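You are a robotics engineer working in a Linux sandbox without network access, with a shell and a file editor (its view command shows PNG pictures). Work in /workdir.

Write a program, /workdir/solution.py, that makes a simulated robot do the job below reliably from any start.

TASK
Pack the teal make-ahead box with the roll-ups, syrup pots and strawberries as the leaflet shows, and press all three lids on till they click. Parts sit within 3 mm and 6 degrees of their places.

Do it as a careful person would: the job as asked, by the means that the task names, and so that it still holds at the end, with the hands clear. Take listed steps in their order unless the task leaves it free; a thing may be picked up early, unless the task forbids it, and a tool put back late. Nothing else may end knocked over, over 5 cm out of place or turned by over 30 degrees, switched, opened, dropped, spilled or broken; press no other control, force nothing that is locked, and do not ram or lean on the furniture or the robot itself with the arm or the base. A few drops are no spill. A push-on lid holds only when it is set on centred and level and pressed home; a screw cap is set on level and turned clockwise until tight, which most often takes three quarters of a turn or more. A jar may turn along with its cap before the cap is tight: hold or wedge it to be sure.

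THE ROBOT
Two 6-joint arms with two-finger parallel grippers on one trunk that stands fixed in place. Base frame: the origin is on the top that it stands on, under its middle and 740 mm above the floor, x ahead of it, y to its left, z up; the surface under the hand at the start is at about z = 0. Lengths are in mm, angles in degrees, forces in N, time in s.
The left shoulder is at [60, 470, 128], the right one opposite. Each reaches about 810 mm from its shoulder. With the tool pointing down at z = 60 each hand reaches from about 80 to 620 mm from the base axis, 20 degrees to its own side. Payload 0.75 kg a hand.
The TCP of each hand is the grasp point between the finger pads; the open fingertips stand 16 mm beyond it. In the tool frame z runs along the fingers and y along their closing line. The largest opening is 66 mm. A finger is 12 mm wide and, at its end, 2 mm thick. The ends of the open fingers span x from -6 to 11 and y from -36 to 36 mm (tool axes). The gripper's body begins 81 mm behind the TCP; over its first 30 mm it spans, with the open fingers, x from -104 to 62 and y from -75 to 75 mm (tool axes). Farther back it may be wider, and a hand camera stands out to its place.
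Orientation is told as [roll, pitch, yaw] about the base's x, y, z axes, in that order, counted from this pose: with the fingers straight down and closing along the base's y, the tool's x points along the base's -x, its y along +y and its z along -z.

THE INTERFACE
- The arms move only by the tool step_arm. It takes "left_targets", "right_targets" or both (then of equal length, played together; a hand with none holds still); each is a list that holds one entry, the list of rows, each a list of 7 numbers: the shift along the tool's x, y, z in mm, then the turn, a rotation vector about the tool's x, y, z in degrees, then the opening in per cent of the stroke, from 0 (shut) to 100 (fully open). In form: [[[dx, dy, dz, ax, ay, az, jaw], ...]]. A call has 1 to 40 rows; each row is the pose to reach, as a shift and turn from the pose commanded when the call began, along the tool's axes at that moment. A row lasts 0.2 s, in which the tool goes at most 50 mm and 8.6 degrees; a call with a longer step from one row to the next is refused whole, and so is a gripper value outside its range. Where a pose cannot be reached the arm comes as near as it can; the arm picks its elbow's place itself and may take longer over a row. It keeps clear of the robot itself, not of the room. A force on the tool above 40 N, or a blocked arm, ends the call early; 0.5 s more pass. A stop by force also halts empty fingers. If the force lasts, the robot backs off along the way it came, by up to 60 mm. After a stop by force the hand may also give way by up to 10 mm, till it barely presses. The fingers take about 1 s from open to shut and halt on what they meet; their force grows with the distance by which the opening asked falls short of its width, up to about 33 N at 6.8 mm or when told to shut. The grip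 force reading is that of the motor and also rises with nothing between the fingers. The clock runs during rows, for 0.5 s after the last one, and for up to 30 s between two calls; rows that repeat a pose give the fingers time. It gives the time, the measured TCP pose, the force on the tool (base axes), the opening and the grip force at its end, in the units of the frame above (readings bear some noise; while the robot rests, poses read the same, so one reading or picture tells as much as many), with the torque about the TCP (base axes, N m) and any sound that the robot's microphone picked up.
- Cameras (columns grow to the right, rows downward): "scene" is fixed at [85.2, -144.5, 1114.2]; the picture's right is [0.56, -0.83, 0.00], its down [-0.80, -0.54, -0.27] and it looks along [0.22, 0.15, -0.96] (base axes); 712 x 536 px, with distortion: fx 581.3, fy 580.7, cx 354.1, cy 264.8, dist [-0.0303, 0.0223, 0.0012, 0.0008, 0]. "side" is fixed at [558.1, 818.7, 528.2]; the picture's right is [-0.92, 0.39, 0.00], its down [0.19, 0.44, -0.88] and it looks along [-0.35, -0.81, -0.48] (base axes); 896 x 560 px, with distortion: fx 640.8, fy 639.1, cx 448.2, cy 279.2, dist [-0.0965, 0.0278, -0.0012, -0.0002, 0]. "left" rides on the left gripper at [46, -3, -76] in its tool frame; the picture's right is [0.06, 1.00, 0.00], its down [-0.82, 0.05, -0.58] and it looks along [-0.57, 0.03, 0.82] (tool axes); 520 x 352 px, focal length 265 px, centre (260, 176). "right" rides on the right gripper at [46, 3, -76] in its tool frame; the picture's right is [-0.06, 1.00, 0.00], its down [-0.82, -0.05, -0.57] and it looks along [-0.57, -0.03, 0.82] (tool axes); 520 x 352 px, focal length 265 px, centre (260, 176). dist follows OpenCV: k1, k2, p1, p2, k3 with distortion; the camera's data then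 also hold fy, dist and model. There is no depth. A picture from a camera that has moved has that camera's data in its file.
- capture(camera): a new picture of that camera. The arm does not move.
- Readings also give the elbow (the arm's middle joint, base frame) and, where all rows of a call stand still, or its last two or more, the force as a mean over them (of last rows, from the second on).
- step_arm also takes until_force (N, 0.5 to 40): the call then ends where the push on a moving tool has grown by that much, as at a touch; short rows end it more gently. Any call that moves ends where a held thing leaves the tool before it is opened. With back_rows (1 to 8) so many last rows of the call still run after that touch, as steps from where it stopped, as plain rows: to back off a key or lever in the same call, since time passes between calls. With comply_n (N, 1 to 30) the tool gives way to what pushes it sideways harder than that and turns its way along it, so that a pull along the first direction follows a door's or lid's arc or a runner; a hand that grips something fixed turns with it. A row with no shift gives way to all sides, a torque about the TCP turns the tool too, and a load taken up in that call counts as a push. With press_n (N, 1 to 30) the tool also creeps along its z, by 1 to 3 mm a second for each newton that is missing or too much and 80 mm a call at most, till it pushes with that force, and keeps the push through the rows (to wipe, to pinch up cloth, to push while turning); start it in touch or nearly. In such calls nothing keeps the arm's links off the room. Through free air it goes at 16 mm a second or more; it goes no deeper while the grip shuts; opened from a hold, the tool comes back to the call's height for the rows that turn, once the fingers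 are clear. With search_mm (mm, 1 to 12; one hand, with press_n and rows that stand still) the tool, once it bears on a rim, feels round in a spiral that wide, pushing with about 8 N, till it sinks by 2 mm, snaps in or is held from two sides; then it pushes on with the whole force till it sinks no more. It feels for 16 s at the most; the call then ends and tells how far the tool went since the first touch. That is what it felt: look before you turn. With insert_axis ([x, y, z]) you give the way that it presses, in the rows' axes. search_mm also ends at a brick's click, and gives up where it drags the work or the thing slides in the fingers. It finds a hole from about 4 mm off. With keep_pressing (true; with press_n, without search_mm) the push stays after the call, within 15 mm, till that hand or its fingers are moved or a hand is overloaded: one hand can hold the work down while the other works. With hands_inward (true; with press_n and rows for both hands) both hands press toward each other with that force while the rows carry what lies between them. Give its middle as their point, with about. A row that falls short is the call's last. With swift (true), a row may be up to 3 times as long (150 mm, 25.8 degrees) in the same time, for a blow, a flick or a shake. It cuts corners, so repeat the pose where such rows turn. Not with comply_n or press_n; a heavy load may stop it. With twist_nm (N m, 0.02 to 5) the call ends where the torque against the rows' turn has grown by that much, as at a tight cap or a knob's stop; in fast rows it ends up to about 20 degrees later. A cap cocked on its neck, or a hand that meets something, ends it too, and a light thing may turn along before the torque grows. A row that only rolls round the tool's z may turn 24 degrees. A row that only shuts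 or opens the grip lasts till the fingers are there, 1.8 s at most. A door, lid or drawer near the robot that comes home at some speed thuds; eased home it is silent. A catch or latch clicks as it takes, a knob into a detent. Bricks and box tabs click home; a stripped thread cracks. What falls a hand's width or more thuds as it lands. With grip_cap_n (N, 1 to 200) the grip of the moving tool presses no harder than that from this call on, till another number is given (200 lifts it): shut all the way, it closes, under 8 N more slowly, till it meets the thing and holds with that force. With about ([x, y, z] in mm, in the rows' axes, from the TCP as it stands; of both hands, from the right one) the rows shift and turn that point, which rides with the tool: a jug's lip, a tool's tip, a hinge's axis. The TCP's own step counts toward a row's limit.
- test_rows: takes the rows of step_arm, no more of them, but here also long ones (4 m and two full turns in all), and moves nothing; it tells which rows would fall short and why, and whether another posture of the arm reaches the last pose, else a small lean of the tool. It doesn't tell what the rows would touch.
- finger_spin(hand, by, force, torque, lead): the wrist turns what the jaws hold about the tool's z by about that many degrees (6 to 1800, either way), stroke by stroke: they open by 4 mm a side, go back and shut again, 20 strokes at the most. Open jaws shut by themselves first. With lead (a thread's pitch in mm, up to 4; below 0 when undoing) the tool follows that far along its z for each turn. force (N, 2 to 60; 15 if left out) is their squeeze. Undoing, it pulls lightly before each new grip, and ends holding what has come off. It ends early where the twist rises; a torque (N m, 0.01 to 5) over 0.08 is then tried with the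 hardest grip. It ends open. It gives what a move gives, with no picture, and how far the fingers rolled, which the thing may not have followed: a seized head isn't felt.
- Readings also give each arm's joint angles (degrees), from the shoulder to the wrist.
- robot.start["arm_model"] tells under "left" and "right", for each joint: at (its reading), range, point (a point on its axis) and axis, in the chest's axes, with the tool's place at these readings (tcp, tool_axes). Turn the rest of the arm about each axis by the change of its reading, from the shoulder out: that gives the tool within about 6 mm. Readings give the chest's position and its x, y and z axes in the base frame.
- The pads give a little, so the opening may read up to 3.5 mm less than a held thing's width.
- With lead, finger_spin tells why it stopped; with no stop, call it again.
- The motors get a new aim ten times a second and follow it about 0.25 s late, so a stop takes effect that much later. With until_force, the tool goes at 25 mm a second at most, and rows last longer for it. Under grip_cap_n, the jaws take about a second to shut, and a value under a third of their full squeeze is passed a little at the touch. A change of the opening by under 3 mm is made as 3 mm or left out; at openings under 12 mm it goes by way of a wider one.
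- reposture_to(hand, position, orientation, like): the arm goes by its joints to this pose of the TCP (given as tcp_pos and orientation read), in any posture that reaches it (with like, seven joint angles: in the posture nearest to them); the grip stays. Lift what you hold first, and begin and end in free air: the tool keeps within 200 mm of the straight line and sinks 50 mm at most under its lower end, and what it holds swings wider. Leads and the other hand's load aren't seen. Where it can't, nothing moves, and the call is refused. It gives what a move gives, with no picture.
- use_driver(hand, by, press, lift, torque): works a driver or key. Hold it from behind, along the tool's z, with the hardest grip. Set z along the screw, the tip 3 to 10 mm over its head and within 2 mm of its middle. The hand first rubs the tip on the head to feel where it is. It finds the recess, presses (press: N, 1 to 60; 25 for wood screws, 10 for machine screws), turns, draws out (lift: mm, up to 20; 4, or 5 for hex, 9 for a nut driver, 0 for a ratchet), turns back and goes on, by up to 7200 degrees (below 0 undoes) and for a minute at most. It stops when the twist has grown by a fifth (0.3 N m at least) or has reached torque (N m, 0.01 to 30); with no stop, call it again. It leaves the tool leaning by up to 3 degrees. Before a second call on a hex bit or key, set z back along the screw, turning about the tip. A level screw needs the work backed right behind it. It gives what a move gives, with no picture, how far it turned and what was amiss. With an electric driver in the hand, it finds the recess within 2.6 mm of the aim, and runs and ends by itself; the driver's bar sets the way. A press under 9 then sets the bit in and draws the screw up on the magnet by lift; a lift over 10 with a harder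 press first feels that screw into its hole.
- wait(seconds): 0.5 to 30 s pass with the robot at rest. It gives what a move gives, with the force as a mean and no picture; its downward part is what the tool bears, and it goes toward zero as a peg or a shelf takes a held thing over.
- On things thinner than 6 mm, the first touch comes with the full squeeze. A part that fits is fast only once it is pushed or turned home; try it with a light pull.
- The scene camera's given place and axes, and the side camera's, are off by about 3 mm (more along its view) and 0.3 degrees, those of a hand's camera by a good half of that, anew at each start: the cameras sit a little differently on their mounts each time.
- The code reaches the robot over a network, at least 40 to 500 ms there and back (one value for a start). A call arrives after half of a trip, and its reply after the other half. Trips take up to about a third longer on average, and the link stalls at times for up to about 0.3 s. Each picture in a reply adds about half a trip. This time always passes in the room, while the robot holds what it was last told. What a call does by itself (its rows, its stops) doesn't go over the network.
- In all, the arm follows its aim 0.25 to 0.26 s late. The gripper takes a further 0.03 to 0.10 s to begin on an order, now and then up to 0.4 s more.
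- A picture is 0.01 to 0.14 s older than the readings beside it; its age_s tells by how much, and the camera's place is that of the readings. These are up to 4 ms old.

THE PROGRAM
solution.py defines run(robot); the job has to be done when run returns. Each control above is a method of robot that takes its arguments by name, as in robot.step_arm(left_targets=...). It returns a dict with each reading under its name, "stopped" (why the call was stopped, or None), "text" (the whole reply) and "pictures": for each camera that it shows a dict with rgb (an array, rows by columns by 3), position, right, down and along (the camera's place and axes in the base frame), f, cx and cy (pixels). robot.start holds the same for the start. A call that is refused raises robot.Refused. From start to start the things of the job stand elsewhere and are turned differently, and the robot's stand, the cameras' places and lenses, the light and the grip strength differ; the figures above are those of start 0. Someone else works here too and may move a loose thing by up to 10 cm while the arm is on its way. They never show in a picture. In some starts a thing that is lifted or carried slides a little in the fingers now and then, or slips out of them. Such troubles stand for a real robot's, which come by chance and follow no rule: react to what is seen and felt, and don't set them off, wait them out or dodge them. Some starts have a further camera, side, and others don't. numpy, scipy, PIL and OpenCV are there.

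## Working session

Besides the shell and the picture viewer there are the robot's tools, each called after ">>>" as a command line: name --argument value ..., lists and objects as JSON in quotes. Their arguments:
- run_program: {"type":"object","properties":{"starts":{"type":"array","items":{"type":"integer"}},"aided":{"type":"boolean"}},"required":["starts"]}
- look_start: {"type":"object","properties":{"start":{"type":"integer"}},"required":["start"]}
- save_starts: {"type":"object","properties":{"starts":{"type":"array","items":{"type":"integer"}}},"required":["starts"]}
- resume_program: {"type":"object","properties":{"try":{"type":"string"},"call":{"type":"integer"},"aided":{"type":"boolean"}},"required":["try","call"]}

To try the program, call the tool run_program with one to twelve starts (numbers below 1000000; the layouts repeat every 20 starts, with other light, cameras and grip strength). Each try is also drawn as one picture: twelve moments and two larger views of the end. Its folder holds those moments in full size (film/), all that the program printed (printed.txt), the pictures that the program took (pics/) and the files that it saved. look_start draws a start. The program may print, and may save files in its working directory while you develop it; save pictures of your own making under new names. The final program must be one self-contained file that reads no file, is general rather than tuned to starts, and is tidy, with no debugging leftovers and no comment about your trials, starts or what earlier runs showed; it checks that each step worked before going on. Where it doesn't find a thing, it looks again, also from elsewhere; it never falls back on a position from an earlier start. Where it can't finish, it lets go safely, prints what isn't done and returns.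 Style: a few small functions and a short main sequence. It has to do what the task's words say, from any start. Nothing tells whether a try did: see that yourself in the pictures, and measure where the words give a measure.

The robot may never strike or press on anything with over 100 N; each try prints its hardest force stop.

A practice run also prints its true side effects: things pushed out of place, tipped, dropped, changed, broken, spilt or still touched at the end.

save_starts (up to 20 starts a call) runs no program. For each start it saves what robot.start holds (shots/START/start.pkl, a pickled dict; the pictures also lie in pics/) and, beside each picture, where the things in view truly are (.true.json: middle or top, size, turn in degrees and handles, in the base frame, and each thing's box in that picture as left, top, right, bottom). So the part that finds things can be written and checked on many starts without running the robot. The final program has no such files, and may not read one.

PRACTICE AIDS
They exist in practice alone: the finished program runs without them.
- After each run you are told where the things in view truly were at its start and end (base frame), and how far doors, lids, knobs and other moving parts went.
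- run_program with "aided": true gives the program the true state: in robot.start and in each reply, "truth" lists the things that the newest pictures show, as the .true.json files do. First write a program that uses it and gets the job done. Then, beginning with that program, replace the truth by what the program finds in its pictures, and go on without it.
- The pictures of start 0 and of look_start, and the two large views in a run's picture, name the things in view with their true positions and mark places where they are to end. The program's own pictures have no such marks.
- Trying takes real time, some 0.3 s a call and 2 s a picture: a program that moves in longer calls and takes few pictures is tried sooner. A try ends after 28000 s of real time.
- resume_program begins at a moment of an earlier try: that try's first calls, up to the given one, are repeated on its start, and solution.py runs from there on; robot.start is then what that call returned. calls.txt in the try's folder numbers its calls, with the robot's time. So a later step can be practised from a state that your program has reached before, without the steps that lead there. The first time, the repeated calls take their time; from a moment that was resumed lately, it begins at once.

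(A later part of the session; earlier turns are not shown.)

```bash
cd /workdir && cp dev/final_061.py solution.py && cat dev/src/*.py | diff - solution.py && echo same && wc -l dev/src/*.py && cat dev/src/g_job.py
```

```text
same
  172 dev/src/a_geometry.py
  253 dev/src/b_vision.py
  218 dev/src/c_parts.py
   70 dev/src/d_belief.py
  244 dev/src/e_arm.py
  304 dev/src/f_room.py
  596 dev/src/g_job.py
 1857 total


# ---------------------------------------------------------------- finding

STATIONS = [(x, y, 10) for x, n in ((120, 2), (260, 3), (400, 3)) for y in 150 * np.arange(-n, n + 1)]
VIEWS = [(40, 42, 290), (0, 55, 350), (-36, 55, 350), (-40, 42, 290)]     # swerve, slant and distance


def visit(room, arm, target, *view):
    """Points a hand's camera at a target as well as it can, the other hand being out of the way."""
    other, tool = room.other(arm), arm.overview(target, *view)
    if apart(other.pose, tool) < 280:
        other.park()
    arm.jaw = STROKE
    if arm.strain(tool) < 1.3:
        with suppress(Setback):
            arm.travel(tool)


def spot(room, thing, target, swerves=(0,)):
    """Looks for a thing round a point, with the free hand that gets there best and as much broadside on as it can."""
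    arm = min(room.free_arms(), key=lambda arm: arm.strain(arm.overview(target)))
    slants = [abs(wrap(heading(arm.overview(target, swerve)) - heading(thing.place()), 180)) for swerve in swerves]
    visit(room, arm, target, swerves[np.argmax(slants)])
    return room.look(arm.side, thing)[thing]


def whereabouts(room, thing):
    """Points at which to seek a lost thing: its last place, those that the scene camera hints at, the whole table."""
    last = (*thing.place()[:2, 3], 10)
    if thing.place()[2, 3] > -50:
        yield last
    for arm in room.arms.values():
        arm.park()
    hints = [sighting.place for sighting in room.sightings(room.capture("scene"), thing)[:3]]
    thing.hunches = thing.hunches[:1] + hints
    yield from (hint[:3, 3] for hint in hints)
    yield from sorted(STATIONS, key=lambda station: norm(np.subtract(station, last)))


def confirm(room, thing):
    """Seeks a thing that has just been sighted afresh from another side, till two looks agree or it is gone."""
    for swerves in ((40, -40), (15, -15), (40, -40)):
        first = thing.place()
        thing.hunches = [] if thing.perched else [first]
        thing.lose()
        if not spot(room, thing, first[:3, 3], swerves) or apart(first, thing.place()) < 40:
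            return


def find(room, thing):
    """Seeks a thing if it is lost."""
    for arm in room.arms.values():
        load = room.load(arm)
        if load and not thing.known and not room.look(room.other(arm).side, thing)[thing] and load.kind is LID:
            put_back(room, arm)
    targets = whereabouts(room, thing)
    while not thing.known:
        target = next(targets, None)
        if target is None:
            raise Stuck(f"the {thing.kind.name} is nowhere to be seen")
        if spot(room, thing, target):
            confirm(room, thing)


def calibrate(room, arm):
    """Looks at the box from several sides, till each of them agrees with the others."""
    agreed = 0
    for view in VIEWS * 3:
        find(room, room.box)
        visit(room, arm, carried(room.box.place(), (0, 0, 30)), *view)
        agreed = agreed + 1 if room.calibrate_arm(arm) else 1
        if agreed == len(VIEWS):
            return


def check_find(room, thing):
    """Has a find from above borne out from near by, and a plate also broadside on, which shows where it ends."""
    if thing.known and thing.kind.plate:
        thing.loosen(variances(10, 0, 0, 0, 0, 0))
    if thing.known and (thing.rough or thing.kind.plate):
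        if not spot(room, thing, thing.place()[:3, 3], (50, -50) if thing.kind.plate else (0,)):
            thing.lose()


def survey(room):
    """Finds the things from above, calibrates the arms, and checks each find."""
    for arm in room.arms.values():
        arm.park()
        room.calibrate_mount(arm.side)
    room.look("scene", *room.things)
    for arm in room.arms.values():
        calibrate(room, arm)
        visit(room, arm, room.box.place()[:3, 3] + np.multiply(SHOULDERS[arm.side], (0, 0.65, 0)))
        room.look(arm.side)
        arm.park()
    for thing in room.things:
        if thing.kind is not TRAY:
            check_find(room, thing)
            find(room, thing)


# ---------------------------------------------------------------- planning

CLEAR = 80                # at this height the fingertips pass over everything
CARRY = 100               # how high the underside of a carried thing is


@dataclass(eq=False)
class Seat:
    """Where a part belongs, on the part in the seat base or else on the table."""

    kind: Kind
    base: object
    pose: np.ndarray
    meet: float           # from this far above it, the part may touch something
    drop: float = -1      # this far above it, the part is let go
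    shy: float = 0        # how much higher than elsewhere the fingers take it here
    cant: float = 0       # how far it is let go tilted about x, against the side to which it is apt to roll
    widest: float = STROKE  # how far the fingers may open as they let it go
    play: float = 3       # how far it may lie off sideways
    stress: tuple = (1, 1)  # how much a miss along x and along y counts
    snaps: bool = False
    thing: Thing = None
    lead: tuple = (0, 0)  # how far it is aimed off, against the misses so far
    tries: int = 0
    done: bool = False

    def leeway(self):
        """Half of the way from a loose base to its own place."""
        loose = self.base and self.base.drop > 0
        return (self.base.place() - self.base.thing.place())[:2, 3] / 2 if loose else np.zeros(2)

    def place(self):
        """Its pose in the room; where its base lies off its own place, it meets that halfway."""
        if not self.base:
            return self.pose
        return level(*self.leeway()) @ upright(self.base.thing.place(), 0) @ self.pose

    def bases(self):
        return [*self.base.bases(), self.base.thing] if self.base else []

    def jostle(self):
        """Allows for what it stands on having been nudged."""
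        for base in self.bases():
            base.loosen(base.kind.doubt(0.8, 0, 0))

    def goal(self, turn=0, height=0):
        """The pose in which the part is held here."""
        return self.place() @ level(*self.lead, height, turn) @ pose(turn=(self.cant, 0, 0))

    def tool(self, turn, height=0):
        return self.goal(turn, height) @ inv(self.thing.pose)

    def offset(self):
        """How far the part is off: sideways, upward at its highest end, and in angle."""
        kind, T = self.kind, inv(self.place()) @ self.thing.place()
        cosine = max(min(level(yaw=turn)[:3, k] @ T[:3, k] for k in kind.axes) for turn in kind.turns)
        ends = kind.shape.bounds[-1, :2] * (1, 2 in kind.axes)
        angle = np.degrees(np.arccos(min(cosine, 1)))
        aside = abs(T[:2, 3]) + abs(self.leeway() @ self.place()[:2, :2])
        return np.array([norm(aside * self.stress), T[2, 3] + abs(T[2, :2]) @ ends, angle])

    def aim_off(self):
        """Makes up for a small miss the next time."""
        miss = (inv(self.place()) @ self.thing.place())[:2, 3] * np.minimum(self.stress, 1) ** 2
        if norm(miss) < 4:
            self.lead = np.clip(self.lead - 0.6 * miss, -2, 2)

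    def filled(self, margin=0):
        limits = np.add((self.play, 3.5, 4.5), np.multiply((0.15, 0, 0.3), self.tries)) + margin
        return (self.offset() < limits).all() and not self.thing.rolled()

    def nearly_filled(self):
        return self.drop > 0 and (self.offset() < (15, 4, 35)).all()

    def upset(self):
        """Whether the empty box has been moved well away, or a part is gone or, lying loose, has been nudged."""
        if not self.base:
            return self.done and not self.thing.bears() and not self.filled(15)
        return self.done and not (self.thing.known and (self.drop < 0 or self.filled(0.35)))


def free_spot(room):
    """The place for the box, clear of other things, where both hands reach it best."""
    slab = Shape([BOX.shape.bounds], 8)
    spots = [level(x, y, 0, -90) for x, y in product(range(175, 330, 5), range(-65, 130, 5))]
    spots.sort(key=lambda spot: apart(spot, level(195, 5)))
    return next((spot for spot in spots if room.clearance(slab, spot, room.box) > 12), upright(room.box.place(), 0))


def elbow_room(room, thing, tool, jaw):
    """How near the hand comes to the neighbours of a thing."""
    return room.clearance(hand_shape(round(jaw)), tool, thing)


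def jaw_for(room, thing, tool):
    """The widest opening round a thing that its neighbours allow."""
    jaws = np.minimum(thing.kind.girth(inv(thing.place()) @ tool) + np.array([16, 12, 9, 6, 4]), STROKE)
    gaps = np.array([elbow_room(room, thing, tool, jaw) for jaw in jaws])
    return jaws[np.argmax(gaps >= min(2, gaps.max() - 0.3))]


def awkwardness(room, arm, thing, tool, girth):
    strain = max(arm.strain(tool), arm.strain(raised(tool, CARRY)))
    if strain > 1.3:
        return 10 * strain
    gaps = np.array([elbow_room(room, thing, tool, girth + more) for more in (-2, 7)])
    return strain ** 4 + (np.maximum(5 - gaps, 0) ** 2).sum() / 60


def swerve_cost(arm, A, B):
    """A small cost for how far the wrist rolls between two tool poses."""
    return abs(joint_angles(arm.side, A)[5] - joint_angles(arm.side, B)[5]) / 1500


def options(room, thing, goal, fishing):
    """The cost of each arm and grip for taking a part from where it is to a goal."""
    for arm, grip in product(room.free_arms(), thing.kind.grips(fishing)):
        grips, girth = [level(yaw=turn) @ grip for turn in thing.kind.turns], thing.kind.girth(grip)
        ends = [(awkwardness(room, arm, thing, goal @ grip, girth), goal @ grip) for grip in grips]
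        ends = sorted(ends, key=lambda end: end[0])[:4]
        for grip in grips:
            tool = upright(thing.place()) @ grip
            cost = min(cost + swerve_cost(arm, tool, end) for cost, end in ends)
            cost += awkwardness(room, arm, thing, tool, girth)
            cost += apart(tool, arm.pose) / 2000 + swerve_cost(arm, arm.pose, tool) / 2
            cost += 0.3 * sum(norm(twist(inv(tool) @ failed) * (3, 3, 3, 1, 1, 1)) < 20 for failed in thing.tried)
            off_centre = thing.kind.soft and abs(carried(grip, PAD)[0]) > 5
            yield cost + 0.2 * norm(grip[:2, 2]) + 0.15 * off_centre, arm, grip


def plan(room, seat):
    """The best arm and grip, and whether they take the part to its seat or only out of the box, to start afresh."""
    thing = seat.thing
    plans = [] if thing.rolled() else [(*option, True) for option in options(room, thing, seat.goal(), False)]
    if thing.rolled() or thing.parent and thing.origin is not None and seat.offset()[0] > 4:
        plans += [(cost + 2, *way, False) for cost, *way in options(room, thing, thing.origin @ inv(thing.keel), True)]
    return min(plans, key=lambda option: option[0])[1:]


# ---------------------------------------------------------------- handling

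def backed(tool, height):
    """The tool drawn back along its axis till its tips are at least this high."""
    return tool @ pose((0, 0, max(0, height - carried(tool, PAD)[2]) / tool[2, 2]))


def above(thing, grip, height):
    """The pose of the open hand that looks at a thing on its way to a grip."""
    return backed(upright(thing.place()) @ grip, height) @ pose((thing.kind.peek, 0, 0))


def watch(room, arm, seat, busy=None):
    """Posts a hand where it sees a seat from the side; parks it if it holds something or would be in the way."""
    target, out = (*seat.place()[:2, 3], 50), np.sign(SHOULDERS[arm.side][1])
    post = min((arm.viewpoint(target, -yaw * out, 55, 350) for yaw in (110, 118, 126)),
               key=lambda tool: max(arm.strain(tool), 1.1))
    if room.load(arm) or arm.strain(post) > 1.3 or busy is not None and apart(post, busy) < 150:
        arm.park()
    elif norm(arm.miss(post)) > 25:
        arm.jaw = STROKE
        arm.travel(post)


def inspect(room, arm, seat, verdict=None):
    """Measures a part at its seat with the hand over it and with the other one.

    Tells whether the part is seen, plainly missing (False) or neither, counting in an earlier verdict.
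    """
    part, bases = seat.thing, seat.bases()
    near = room.look(arm.side, *bases, part)
    far = room.look(room.other(arm).side, *bases, *[part] * (part.held() or not near.get(part)))
    verdict = either(verdict, near.get(part), far.get(part))
    if part.held():
        feel(arm, part)
        verdict = either(verdict, room.measure(room.shots[arm.side], part))
        if verdict is False or part.pose[2, 2] > -0.82:
            give_up_hold(room, arm)
    hidden = part.kind is LID and room.box.covers(part.place())
    insist(room.box, hidden or either(near.get(room.box), far.get(room.box)) is not False)
    return verdict


def either(*verdicts):
    return max((verdict for verdict in verdicts if verdict is not None), default=None)


def insist(thing, there):
    if not there:
        thing.lose()
        raise Setback(f"the {thing.kind.name} is not where it was")


def feel(arm, thing):
    if not thing.kind.fills(arm.opening):
        raise Setback(f"the {thing.kind.name} is not between the fingers")


def approach(room, arm, seat, grip):
    """Brings the open hand over a part and measures it, from high and from low."""
    thing = seat.thing
    thing.tried.append(upright(thing.place()) @ grip)
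    hover = backed(thing.tried[-1], thing.span_z()[1] + 85)
    watch(room, room.other(arm), seat, hover)
    arm.jaw = STROKE
    arm.travel(min(hover @ pose((35, 0, 0)), hover, key=lambda tool: max(arm.strain(tool), 0.9)))
    verdict = room.look(arm.side, *thing.ancestors(), thing)[thing]
    insist(thing, verdict or thing.parent)
    arm.move(above(thing, grip, max(CLEAR, thing.span_z()[1] + 18)))
    if thing.parent:
        insist(thing, inspect(room, arm, seat, verdict) is not False)
    else:
        insist(thing, room.look(arm.side, thing)[thing])


def grasp(room, arm, thing, grip):
    """Closes the hand on the thing below it."""
    kind, tool = thing.kind, upright(thing.place()) @ grip
    arm.set_jaw(jaw_for(room, thing, tool))
    arm.move(above(thing, grip, thing.span_z()[1] + 5), pace=8, until_force=15)
    insist(thing, room.look(arm.side, thing)[thing] is not False)
    if kind is BERRY:
        room.note_seeds(arm.side, thing)
    tool = upright(thing.place()) @ grip
    arm.move(tool, pace=5, touch=True, until_force=15)
    if norm(arm.miss(tool)) > 4.5:
        raise Setback(f"the fingers do not get round the {kind.name}")
    arm.set_jaw(0, grip_cap_n=kind.squeeze)
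    insist(thing, kind.fills(arm.opening))
    if thing.origin is None or not thing.parent:
        thing.origin = upright(thing.place())
    thing.hold(arm, grip)


def pick_up(room, arm, thing, grip):
    grasp(room, arm, thing, grip)
    arm.move(raised(arm.pose, 25), pace=6, touch=True)
    feel(arm, thing)
    room.look(arm.side, thing)


def wiggle(arm, goal, radius):
    """Circles the tips round a goal, by the wrist alone."""
    angles = np.arange(1, 13) * np.pi / 5
    sizes = np.degrees(radius / 240) * np.r_[0.5, np.ones(9), 0.5, 0]
    turns = sizes[:, None] * np.c_[np.sin(angles), np.cos(angles), 2 * np.sin(1.5 * angles)]
    arm.move(*[goal @ pose((0, 0, -WRIST)) @ pose(turn=turn) @ pose((0, 0, WRIST)) for turn in turns], touch=True)


def carry(room, arm, seat):
    """Brings the part in a hand just over its seat; gives the turn in which it will go in."""
    thing = seat.thing
    turn = min(seat.kind.turns, key=lambda turn: awkwardness(room, arm, thing, seat.tool(turn), seat.kind.width)
               + swerve_cost(arm, arm.pose, seat.tool(turn)))
    top = CARRY - seat.pose[2, 3] - seat.kind.bottom
    arm.move(raised(arm.pose, max(0, CARRY - thing.span_z()[0])), pace=10, touch=True)
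    aside = [220 * np.sign(SHOULDERS[arm.side][1])] * (seat.kind is LID)    # the lid will hide the box
    for y in [*aside, 0]:
        arm.move(level(y=y) @ seat.tool(turn, top), pace=15)
        watch(room, room.other(arm), seat)
        inspect(room, arm, seat)
    thing.hunches = [seat.place() @ level(yaw=turn)]
    for height in (seat.meet + 14, seat.meet + 4):
        arm.move(seat.tool(turn, min(height, top)), pace=6)
    inspect(room, arm, seat)
    return turn


def lower(room, arm, seat, turn, height):
    """Takes the part in a hand down to a height over its seat, wiggling it if it catches."""
    for radius in (0, 1, 1.8, 2.6, 3.4):
        goal = seat.tool(turn, height)
        if apart(goal, arm.within_reach(goal)) > 5:
            give_up_hold(room, arm)
        if radius:
            wiggle(arm, goal, radius)
        else:
            arm.move(goal, pace=3, touch=True)
        arm.steer(goal)
        if height > seat.meet:
            return
        if radius or height > seat.meet - 6.5 or height == seat.drop > 0:
            seat.jostle()
            inspect(room, arm, seat)
        if not seat.base or seat.offset()[1] < max(height, 1.5) + 1.5 + 1.5 * seat.tries:
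            return
    raise Setback(f"the {seat.kind.name} does not go in")


def insert(room, arm, seat):
    """Takes the part in a hand to its seat and lowers it in, in steps too short to push hard."""
    seat.tries = min(seat.tries + 1, 4)
    turn = carry(room, arm, seat)
    for height in [seat.meet + 2, *np.arange(seat.meet - 5.5, seat.drop + 1, -7), seat.drop]:
        lower(room, arm, seat, turn, height)
        if seat.drop < 0 and height < seat.meet and seat.offset()[0] > seat.play + 0.5 + 0.5 * seat.tries:
            raise Setback(f"the {seat.kind.name} goes in beside its slot")
    if seat.drop > 0:
        arm.settle(seat.tool(turn, seat.drop))
    leave(room, arm, seat)


def open_up(arm, jaw):
    """Opens the fingers and lifts them a little; gives the pose in which they opened.

    If they wedge themselves between ribs, they shut again and open a little higher up.
    """
    jaw = max(jaw, arm.opening + 3.2)
    arm.set_jaw(jaw)
    low = arm.pose
    arm.move(low @ pose((0, 0, -13)), pace=4, touch=True)
    if arm.opening < arm.jaw - 1.2:
        arm.move(low, pace=3, touch=True)
        arm.set_jaw(0)
        arm.move(raised(low, 5), pace=3, touch=True)
        arm.set_jaw(jaw)
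    return low


def let_go(room, arm, thing, z, base=None, widest=STROKE):
    """Opens the fingers round a thing, which settles at about the height z, and draws them back."""
    place = open_up(arm, min(jaw_for(room, thing, arm.pose), widest)) @ thing.pose
    doubt = BOX.doubt(3, 0.3, 0.15) if thing is room.box else thing.kind.doubt(1.2, 0.8, 0.8)
    thing.rest(upright(place, z), doubt, base)
    arm.move(backed(arm.pose, max(CLEAR, thing.span_z()[1] + 18)), pace=8, touch=True)
    if thing.kind is BERRY:
        room.check_seeds(arm.side, thing)


def leave(room, arm, seat):
    let_go(room, arm, seat.thing, seat.pose[2, 3], seat.base and seat.base.thing, seat.widest)
    seat.jostle()


def shift(room, arm, seat, grip):
    """Moves a part that lies loose in its seat to its place."""
    if seat.tries > 1:
        seat.aim_off()
    seat.tries = min(seat.tries + 1, 4)
    grasp(room, arm, seat.thing, raised(grip, seat.shy))
    turn = min(seat.kind.turns, key=lambda turn: abs(wrap(heading(seat.tool(turn)) - heading(arm.pose))))
    arm.move(raised(arm.pose, 3.5), seat.tool(turn, 3.5), pace=2, touch=True)
    seat.jostle()
    inspect(room, arm, seat)
    arm.settle(seat.tool(turn, min(seat.drop, 3)))
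    leave(room, arm, seat)


def put_back(room, arm):
    """Sets what a hand holds down where it lay outside the box."""
    thing = room.load(arm)
    tool, height = thing.origin @ inv(thing.pose), arm.pose[2, 3] + CARRY - thing.span_z()[0]
    arm.travel(raised(tool, 25), height, pace=10, touch=True)
    arm.move(tool, pace=5, touch=True)
    let_go(room, arm, thing, thing.origin[2, 3])


def give_up_hold(room, arm):
    """Puts back a part that has tipped in the fingers, so that it can be taken afresh."""
    name = room.load(arm).kind.name
    put_back(room, arm)
    raise Setback(f"the {name} has tipped in the fingers")


def press(room, arm, seat):
    """Presses on the middle of a lid with the shut fingers, harder and harder till it clicks."""
    lid = seat.thing
    tools = [level(*carried(lid.place(), (0, 0, lid.kind.top)), yaw) @ DOWN @ pose(-np.array(PAD)) for yaw in ROUND]
    tool = min(tools, key=lambda tool: max(arm.strain(tool), 0.7) + swerve_cost(arm, arm.pose, tool)
               - elbow_room(room, lid, tool, 8) / 50)
    arm.set_jaw(8, grip_cap_n=200)
    arm.move(backed(tool, lid.span_z()[1] + 40))
    if arm.opening > 11:
        raise Setback("the fingers do not shut")
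    arm.move(raised(tool, 4), pace=6)
    arm.move(raised(tool, -3), pace=3, touch=True)
    for force in (20, 26, 30):
        if not arm.clicked:
            arm.send([arm.aim] * 25, press_n=force)
    arm.draw_back(80)
    seat.jostle()
    return arm.clicked


def recover(room):
    """After a setback: notes what has left the fingers, and draws low hands back."""
    for arm in [*room.arms.values()] * 2:
        thing = room.load(arm)
        with suppress(Setback):
            if thing and thing.kind.fills(arm.opening):
                arm.set_jaw(0)
            if thing and not thing.kind.fills(arm.opening):
                thing.lose()
            if carried(arm.pose, PAD)[2] < CLEAR + 15:
                if arm.jaw == 0 and not room.load(arm):
                    open_up(arm, arm.opening + 9)
                arm.draw_back(70)


def attempt(room, seat):
    """Takes the next step toward filling a seat."""
    thing = seat.thing
    find(room, thing)
    if thing.held():
        return insert(room, thing.parent, seat)
    arm, grip, direct = plan(room, seat)
    approach(room, arm, seat, grip)
    if seat.filled():
        seat.done = not seat.snaps or room.clicked()
        if seat.done or press(room, arm, seat):
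            return
        arm, grip, direct = plan(room, seat)
        approach(room, arm, seat, grip)
    if direct and seat.nearly_filled():
        return shift(room, arm, seat, grip)
    pick_up(room, arm, thing, grip)
    return insert(room, arm, seat) if direct else put_back(room, arm)


def fill(room, seat, taken):
    """Gets a part that isn't taken into a seat, trying again after setbacks."""
    spare = [thing for thing in room.things if thing.kind is seat.kind and thing not in taken]
    seat.thing = seat.thing or min(spare, key=lambda thing: (not thing.known, apart(thing.place(), seat.place())))
    seat.done = False
    for arm in room.arms.values():
        arm.clicked = False
    for _ in range(14):
        try:
            find(room, room.box)
            if seat.base and seat.base.upset():
                fill(room, seat.base, taken)
            attempt(room, seat)
        except Setback as trouble:
            print("Setback:", trouble)
            recover(room)
        if seat.done:
            seat.thing.tried, seat.lead = [], (0, 0)
            return
    raise Stuck(f"the {seat.kind.name} could not be put in place")


# ---------------------------------------------------------------- the job

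def leaflet():
    """The seats in the leaflet's order."""
    box = Seat(BOX, None, level(), 10, play=15)
    rack = Seat(RACK, box, level(-54.5, 0.3, 4.3), 51.7, drop=2.5, shy=2.5, play=0.85, stress=(0.65, 1.1),
                lead=(0.6, 0))
    pots = [Seat(POT, box, level(83, y, 4.4), 6.6) for y in (47, -47)]
    return [box, Seat(LONG, box, level(8, 0, 4, 90), 38.5, play=2, stress=(0.5, 1)),
            Seat(SHORT, box, level(61.1, 0, 4), 38.5, play=2, stress=(0.5, 1)), rack,
            *[Seat(ROLL, rack, level(0, y, 20.5), 9, drop=3, shy=3, play=1.8, stress=(1, 0.5)) for y in CRADLES],
            *pots, *[Seat(CAP, pot, level(z=30.8), 6.2, snaps=True) for pot in pots],
            *[Seat(BERRY, box, level(36.1, y, 4, 90), 9, drop=5.4, shy=6, cant=11, widest=44.2, play=2,
                   lead=(-0.2, 0.6)) for y in (47, -47)],
            Seat(LID, box, level(z=49), 7, play=6, snaps=True)]


def review(room, seats):
    """Measures what lies in the box once more, with each hand from above."""
    parts, verdicts = [seat for seat in seats if seat.base and seat.done], []
    for arm in room.arms.values():
        visit(room, arm, carried(room.box.place(), (0, 0, 30)), 0, 20, 240)
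        verdicts.append(room.look(arm.side, room.box, *[seat.thing for seat in parts if seat.drop > 0]))
    for seat in parts:
        if seat.kind is not POT and either(*[seen.get(seat.thing) for seen in verdicts]) is False:
            seat.thing.lose()


def finish(room):
    """Sets down whatever is still held, and parks the hands."""
    for arm in room.arms.values():
        try:
            if room.load(arm):
                put_back(room, arm)
            arm.park()
        except Setback as trouble:
            print("Setback:", trouble)


def run(robot):
    room, seats = Room(robot), leaflet()
    try:
        survey(room)
        seats[0].pose = free_spot(room)
        for seat in seats:
            if seat.kind is LID:
                review(room, seats)
            for due in chain(filter(Seat.upset, seats), [seat]):
                fill(room, due, [other.thing for other in seats])
    except (Setback, Stuck) as trouble:
        print("Stopped:", trouble)
    finish(room)
    undone = [seat.kind.name for seat in seats if not seat.done]
    print("Not done: " + ", ".join(undone) if undone else "The box is packed and its three lids have clicked.")
```

```bash
cd /workdir && cat dev/src/a_geometry.py dev/src/c_parts.py
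```

```text
"""Packs the make-ahead box as its leaflet shows and presses the three lids on.

The scene camera finds the things; the hand cameras measure them by matching
outlines of known shapes. The same pictures calibrate the arms, whose motor
readings are some degrees off. Lengths are in mm, angles in degrees.
"""
from collections import namedtuple
from contextlib import suppress
from dataclasses import dataclass
from functools import cached_property, lru_cache
from itertools import chain, islice, product

import cv2
import numpy as np
from numpy.linalg import inv, norm
from scipy import ndimage
from scipy.linalg import block_diag
from scipy.signal import fftconvolve
from scipy.spatial import ConvexHull
from scipy.spatial.transform import Rotation


# ---------------------------------------------------------------- geometry

def pose(place=(0, 0, 0), turn=(0, 0, 0)):
    """A 4 x 4 pose from a place and a rotation vector."""
    T = np.eye(4)
    T[:3, :3] = cv2.Rodrigues(np.radians(np.asarray(turn, float)))[0]
    T[:3, 3] = place
    return T


def level(x=0, y=0, z=0, yaw=0):
    return pose((x, y, z), (0, 0, yaw))


def twist(T):
    """The place and the rotation vector of a pose, as six numbers."""
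    return np.r_[T[:3, 3], Rotation.from_matrix(T[:3, :3]).as_rotvec(degrees=True)]


def nudged(T, step):
    return T @ pose(step[:3], step[3:])


DOWN = pose(turn=(0, 180, 0))


def raised(T, height):
    return level(z=height) @ T


def adjoint(T):
    """Turns small steps of the frame T into steps of the frame that T is told in."""
    R = T[:3, :3]
    return np.block([[R, np.radians(np.cross(T[:3, 3], R, axisb=0, axisc=0))], [0 * R, R]])


def heading(T):
    return np.degrees(np.arctan2(T[1, 0], T[0, 0]))


def upright(T, z=None):
    """The level pose with the same place and heading, or else at this height."""
    return level(T[0, 3], T[1, 3], T[2, 3] if z is None else z, heading(T))


def apart(A, B):
    """The distance between two poses, seen from above."""
    return norm(A[:2, 3] - B[:2, 3])


def wrap(angle, period=360):
    return (angle + period / 2) % period - period / 2


def carried(T, points):
    return np.asarray(points, float) @ T[:3, :3].T + T[:3, 3]


def variances(*spreads):
    return np.diag(np.square(np.array(spreads, float)))


def block(xs, ys, zs):
    return np.array([(x, y, z) for x in xs for y in ys for z in zs], float)


def lathe(profile, sides=32):
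    """The corners of a round solid from its (radius, height) profile."""
    a = np.arange(sides) * 2 * np.pi / sides
    return np.vstack([np.c_[r * np.cos(a), r * np.sin(a), np.full(sides, z)] for r, z in profile])


def rounded(x, y, radius, profile, steps=3):
    """Copies of an (outset, height) profile round a rectangle with round corners."""
    out, z = np.array(profile, float).T
    loop = []
    for k, (sx, sy) in enumerate([(1, 1), (-1, 1), (-1, -1), (1, -1)]):
        for a in (k + np.linspace(0, 1, steps + 1)) * np.pi / 2:
            loop.append(np.c_[sx * (x - radius) + (radius + out) * np.cos(a),
                              sy * (y - radius) + (radius + out) * np.sin(a), z])
    return loop


def wall(loop):
    """The convex pieces between neighbouring profiles of a closed loop."""
    return [np.r_[a, b] for a, b in zip(loop, loop[1:] + loop[:1]) if norm(a - b) > 1e-6]


class Shape:
    """A union of convex solids, with sample points along its edges."""

    def __init__(self, solids, spacing=3.0):
        hulls = [ConvexHull(points) for points in solids]
        self.corners = [h.points[h.vertices] for h in hulls]
        self.planes = [np.unique(h.equations.round(5), axis=0) for h in hulls]
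        every = np.vstack(self.corners)
        self.bounds = block(*zip(every.min(0), every.max(0)))
        samples = []
        for k, hull in enumerate(hulls):
            rows = self._edge_samples(hull, spacing)
            for planes in self.planes[:k] + self.planes[k + 1:]:
                rows = rows[(rows[:, :3] @ planes[:, :3].T + planes[:, 3]).max(1) > 0.02]
            samples.append(rows)
        samples = np.vstack(samples)
        self.points, self.along, self.face_a, self.face_b = np.split(samples[:, :12], 4, axis=1)
        self.length, self.broad_a, self.broad_b = samples[:, 12], samples[:, 13] > 20, samples[:, 14] > 20
        self.sharp = (self.face_a * self.face_b).sum(1) < 0.6

    @staticmethod
    def _edge_samples(hull, spacing):
        rows, normals = [], hull.equations[:, :3]
        for i, triangle in enumerate(hull.simplices):
            for corner, j in enumerate(hull.neighbors[i]):
                if j > i and normals[i] @ normals[j] < 0.9999:
                    a, b = hull.points[np.delete(triangle, corner)]
                    size = norm(b - a)
                    n = max(1, round(size / spacing))
                    breadths = norm(np.cross(hull.points[hull.simplices[[i, j]]] - a, b - a), axis=2).max(1) / size
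                    rows += [[*(a + (b - a) * (m + 0.5) / n), *(b - a) / size,
                              *normals[i], *normals[j], size / n, *breadths] for m in range(n)]
        return np.array(rows)

    @staticmethod
    def _near(seen, rays, grow):
        """Which rays pass through the rectangle round these points of a camera's frame."""
        if seen[:, 2].min() < 5:
            return np.full(len(rays), seen[:, 2].max() > 5)
        flat, margin = seen[:, :2] / seen[:, 2:], (2 * abs(grow) + 0.1) / seen[:, 2].min()
        return ((rays[:, :2] > flat.min(0) - margin) & (rays[:, :2] < flat.max(0) + margin)).all(1)

    def depth(self, T, rays, grow=0.0):
        """How deep the rays (x, y, 1) of a camera go before they meet the shape at T."""
        depth, back = np.full(len(rays), np.inf), inv(T)
        if not self._near(carried(T, self.bounds), rays, grow).any():
            return depth
        origin, ways = back[:3, 3], rays @ back[:3, :3].T
        for corners, planes in zip(self.corners, self.planes):
            near = self._near(carried(T, corners), rays, grow)
            if near.any():
                slope = ways[near] @ planes[:, :3].T + 1e-12
                t = -(planes[:, :3] @ origin + planes[:, 3] - grow) / slope
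                enter, leave = np.where(slope < 0, t, 0).max(1), np.where(slope > 0, t, np.inf).min(1)
                depth[near] = np.minimum(depth[near], np.where(enter < leave, enter, np.inf))
        return depth

    def gap(self, points):
        """About how far the nearest of these points is from the shape, up to 15; negative inside."""
        low, high = self.bounds[0] - 15, self.bounds[-1] + 15
        points = points[((points > low) & (points < high)).all(1)]
        return min((points @ planes[:, :3].T + planes[:, 3]).max(1).min(initial=15) for planes in self.planes)


# ---------------------------------------------------------------- the parts
# A part's origin is the middle of its underside, a roll-up's is on its axis.
# The box's x points to its pot end.

SIGNS = (-1, 1)
TRAY_FLOOR = 4.3
CRADLES = (64.15, -64.15, 26.1, -26.1)    # where the roll-ups lie across the rack
BERRY_AXIS = level(-0.95, -0.3, 14.2, -9.3) @ pose(turn=(0, 24.2, 0))    # x points to the tip
BERRY_RESTS = [np.eye(4)] + [BERRY_AXIS @ pose((x, 0, 0), turn) @ inv(BERRY_AXIS) for x, turn in     # its flat sides
                             [(-0.7, (-8, -16, -4)), (-0.7, (-21, -20, -4)), (0, (26, 0, 0)), (0, (41, -3, 0))]]


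def box_solids():
    solids = wall(rounded(114.8, 93, 6.8, [(-3.2, 0), (0, 3.2), (0, 55.2), (-0.8, 56), (-2.2, 56),
                                           (-3, 55.2), (-3, 0.5)]))
    ring = wall(rounded(21.65, 21.65, 21.65, [(0, 1), (0, 10.9), (-2.15, 10.9), (-2.15, 1)], 4))
    for s in SIGNS:
        solids += [block((17, 58), (s * y - 1.43, s * y + 1.43), (1, 13)) for y in (20.55, 73.55)]
        solids += [block((56.6, 59.4), (s * 19.4, s * 74.7), (1, 13.01))]
        solids += [block((8.1 + k * 2.6, 8.1 + k * 5.45), (s * 83.3, s * 91), (1, 42.5)) for k in SIGNS]
        solids += [block((106, 113), (s * 2.6, s * 5.45), (1, 42.5))]
        solids += [piece + (83.2, s * 47, 0) for piece in ring]
    return solids + [block((-112.3, 112.3), (-90.5, 90.5), (0.6, 3))]


def divider_solids(half, ribs):
    plate = np.r_[block((4.7 - half, half - 4.7), (-2, 2), [0]), block((-half, half), (-2, 2), (4.7, 46))]
    return [plate] + [block((s * 2.6, s * 5.5), (-6, 6), (0.2, 38.5)) for s in SIGNS if ribs]


def rack_solids():
    solids = [block((-54, 54), (-86, 86), (0, 3)), block((-29.8, 29.8), (-1.8, 1.8), (1, 40))]
    for s in SIGNS:
        for k in SIGNS:
            solids += [block((s * 50.9, s * 53.9), (k * 12, k * 79), (1, 12))]
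            solids += [block((s * 31.2, s * 36.9), (k * y - 1.85, k * y + 1.85), (1, 15))
                       for y in (10.5, 41.65, 48.6, 79.7)]
    return solids


def roll_solids():
    profile = [(10.7, -47.6), (12.8, -44.8), (12.8, 44.8), (10.7, 47.6)]
    return [lathe(profile)[:, [2, 0, 1]]]


def pot_solids():
    collar = rounded(21.4, 21.4, 21.4, [(0, 26.5), (0, 33), (-1.9, 33), (-1.9, 26.5)], 6)
    return [lathe([(18.3, 0), (19.4, 26.6)])] + wall(collar)


def berry_solids():
    profile = [(7.4, -18.5), (11.1, -17.5), (15.1, -12), (16.6, -5), (15.4, 2), (13.2, 9), (9.7, 16),
               (5.6, 22), (1.5, 23.6)]
    return [carried(BERRY_AXIS, lathe(profile, 24)[:, [2, 0, 1]])]


def handle_solids():
    return [np.vstack(rounded(34.8, 7.8, 2, [(0, 12), (0, 25.3), (-1.7, 27)], 2))]


def tray_solids():
    rim = [(-1, 0), (0, 3), (0, 9.5), (-1, 10.5), (-2.5, 10.5), (-3.5, 9.5), (-4, 0.2)]
    return wall(rounded(160, 155, 14, rim)) + [np.vstack(rounded(158, 153, 12, [(0, 0.1), (0, TRAY_FLOOR)]))]


def both_fingers(finger, opening):
    return [(np.array(finger) + (0, opening / 2, 0)) * (1, s, 1) for s in SIGNS]


PAD = (3, 0, 16)          # the middle of the fingertips, in the tool's frame
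FINGER_OUTLINE = [(8.75, 0, 16), (-1.5, 0, 16), (23.2, 36.7, -60), (-29.85, 7.9, -62)]
FINGER = np.r_[block((-1.5, 8.75), (0, 1.5), [16]), block((-18, 18), (1, 18.5), [-24]),
               block((-28, 29), (2.5, 26), [-48]), block((-22, 22), (3, 26), [-78])]
HAND = [block((-22, 22), (-75, 75), (-105, -78.5)), block((-35, 25), (-30, 30), (-240, -100)),
        block((-104, -30), (-32, 32), (-150, -101))]
CAMERA = block((30, 70), (-24, 24), (-100, -62))
HAND_SKIN = Shape(HAND + [CAMERA], 25).points


@lru_cache
def hand_shape(opening):
    """The hand with the space between its fingers, in which nothing else may stand."""
    fingers = both_fingers(FINGER, opening)
    between = np.minimum(0.98 * np.vstack(fingers), (np.inf, np.inf, 8))
    return Shape([*fingers, between, *HAND, CAMERA], 5)


def contrast(more, less, gain):
    """A tint that tells how much the colour channels 'more' outweigh the channels 'less'."""
    def tint(colours):
        a, b = colours[..., more].mean(-1), colours[..., less].mean(-1)
        return gain * (a - b) / (a + b + 20)
    return tint


def teal(colours):
    return np.clip(contrast([1, 2], [0], 5)(colours), -0.1, 1)


def white(colours):
    return np.log(colours.min(-1) + 20)


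def bright(colours):
    return 2 * white(colours)


def golden(colours):
    red, green, blue = np.moveaxis(colours, -1, 0)
    hue = (green - blue) / (abs(red - blue) + 3) + 0.3 * blue / (red + 5)
    return np.clip(np.minimum(WARM(colours), 7.5 * (hue - 0.45)), -0.3, 2)


def yellow(colours):
    red, green, blue = np.moveaxis(colours, -1, 0)
    return np.clip(4 * np.minimum(2 * green - red - blue, red - blue) / latitude(green - 20), -0.1, 2.5)


def black(colours):
    return np.clip((110 - colours.max(-1)) / 50, 0, 1)


WARM, COOL, RED = contrast([0], [2], 2.5), contrast([2], [0], 4), contrast([0], [1], 2.5)
TEAL_RANGE = ((160, 200), (0.36, 2), (20, 999))
WHITE_RANGE = ((-99, 999), (-1, 0.36), (105, 999))
ROUND, HALVES = range(0, 360, 15), (0, 180)
SLANTS = list(product((0, -12, 12, -24, 24), (0, -12, 12)))


@dataclass(eq=False)
class Kind:
    """A kind of thing: how it looks, and how it is held."""

    name: str
    count: int
    solids: list
    tints: list               # functions of colour, one of which falls across its silhouette
    colours: list             # bounds of hue, saturation and value
    coloured: int = 1         # so many of the first solids show those colours
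    rim: float = 0            # the radius of a round rim by which it is told sooner than by colour
    clear: tuple = ()         # further solids, which are milky and show no sure outline
    turns: tuple = HALVES     # the turns about z that leave it the same
    twins: tuple = (0,)       # the turns at which it looks much alike
    plate: bool = False       # it is a thin white plate, which any long bright edge resembles
    holds: tuple = ()         # x, y, z where the fingers may close on it, and the yaw of their closing line from y
    past: float = 0           # how far the fingertips go past that point
    peek: float = 0           # how far back the open hand has to stay for its camera to see the near end
    width: float = 0          # between the fingers
    taper: float = 0          # how much narrower it is where they close across its x
    squeeze: float = 200      # N
    leans: tuple = ((0, 0),)  # how the tool may lean sideways and backward
    catches: tuple = ()       # further holds, good only for fishing it out of a corner
    soft: bool = False        # it flattens in the grip
    vague: float = 0          # the share by which its size may seem to differ
    swing: tuple = (0.3, 2.5, 0.3)  # how far it is apt to turn between the fingers, in the tool's axes
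    axes: tuple = (0, 2)      # those of its axes whose direction can be seen

    def __post_init__(self):
        self.shape = Shape(self.solids)
        self.body = Shape([*self.solids, *self.clear]) if self.clear else self.shape
        self.bottom, self.top = self.body.bounds[[0, -1], 2]

    def doubt(self, shift, rise, tilt):
        """A covariance of its pose, with a yaw that moves its ends about as far as the shift."""
        yaw = 0 if self.turns is ROUND else np.degrees(0.8 * shift / abs(self.shape.bounds[:, :2]).max())
        return variances(shift, shift, rise, tilt, tilt, yaw + 0.1)

    def grips(self, fishing):
        """The poses in which the tool can hold it, apart from those that its symmetry gives."""
        holds, leans = (self.catches, SLANTS) if fishing else (self.holds, self.leans)
        spins, tips = HALVES if len(self.turns) == 1 else [0], pose((-PAD[0], 0, self.past - PAD[2]))
        return [level(*hold) @ level(yaw=spin) @ pose(turn=(*lean, 0)) @ DOWN @ tips
                for hold, spin, lean in product(holds, spins, leans)]

    def girth(self, grip):
        """Its width between the fingers in this grip."""
        return self.width - self.taper * (1 - grip[0, 1] ** 2)

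    def encloses(self, other, T):
        """Whether the middle of another kind of thing at T lies within its bounds."""
        middle, bounds = carried(T, other.shape.bounds.mean(0)), self.body.bounds
        return (abs(middle - bounds.mean(0)) < np.ptp(bounds, axis=0) / 2 + 2).all()

    def fills(self, opening):
        """Whether fingers that have shut to this opening hold it."""
        return max(1.5, self.width - self.taper - 10.5) < opening < self.width + 3


TRAY = Kind("tray", 2, tray_solids(), [COOL], [((-99, 999), (-1, 0.35), (35, 999))], coloured=16, twins=(0, 90))
BOX = Kind("box", 1, box_solids(), [teal], [TEAL_RANGE], coloured=16, turns=(0,), twins=HALVES, vague=0.006,
           holds=[(-113.3, 0, 42, 90), (-14, 91.5, 42), (-14, -91.5, 42)], past=12, width=3, swing=(3, 3, 1))
LID = Kind("box lid", 1, handle_solids(), [teal], [TEAL_RANGE],
           clear=[block((-118.5, 118.5), (-96.5, 96.5), (0, 12))],
           holds=[(0, 0, 21)], past=4, width=15.6, leans=[(0, 0), (0, -14), (0, 14)])
RACK = Kind("rack", 1, rack_solids(), [WARM], [((17, 31), (0.5, 2), (90, 999))],
            holds=[(0, 0, 30)], past=10, width=3.6)
LONG = Kind("long divider", 1, divider_solids(88.5, True), [white], [WHITE_RANGE], plate=True,
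            holds=[(0, 0, 32)], past=6, width=12, leans=[(0, 0), (0, -20), (0, 20)])
SHORT = Kind("short divider", 1, divider_solids(50, False), [white], [WHITE_RANGE], plate=True,
             holds=[(0, 0, 37)], past=10, width=4, leans=[(0, 0), (0, -20), (0, 20)])
ROLL = Kind("roll-up", 4, roll_solids(), [golden], [((27, 40), (0.56, 2), (40, 999))], axes=(0,),
            holds=[(0, 0, 0), (-9, 0, 1.5), (9, 0, 1.5)], past=5, peek=13, width=25.6, squeeze=1.5, soft=True,
            vague=0.015, leans=[(lean, 0) for lean in (0, -11, 11, -17, 17)])
CAP = Kind("pot lid", 2, [lathe([(24.1, 0), (24.1, 10.5)])], [yellow], [((39, 62), (0.52, 2), (60, 999))],
           turns=ROUND, axes=(2,), holds=[(0, 0, 6)], past=3.5, width=48, squeeze=8,
           leans=[(0, 0), (0, 12), (0, 24)])
BERRY = Kind("strawberry", 2, berry_solids(), [RED], [((-15, 12), (0.5, 2), (30, 999))],
             turns=(0,), twins=range(0, 360, 30), axes=(0,),
             holds=[(0, 0, 11.2, 90)], past=6.5, width=43, taper=10, squeeze=5, swing=(1, 0, 1), vague=0.025,
             leans=list(product((0, -3.5, 3.5), (0, -10, 10))),
             catches=[(0, 0, 16, 90), *[(-4, 0, 17.5, yaw) for yaw in range(-60, 61, 20)]])
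POT = Kind("syrup pot", 2, pot_solids(), [contrast([0], [1], 5), bright],
           [((8, 29), (0.25, 2), (40, 999)), WHITE_RANGE],     # glare may turn the syrup white
           rim=20, turns=ROUND, axes=(2,), holds=[(0, 0, 29.5)], past=7, width=42, squeeze=8,
           leans=[(0, 0), (0, -12)])
KINDS = [TRAY, BOX, LID, RACK, ROLL, CAP, BERRY, LONG, SHORT, POT]
```

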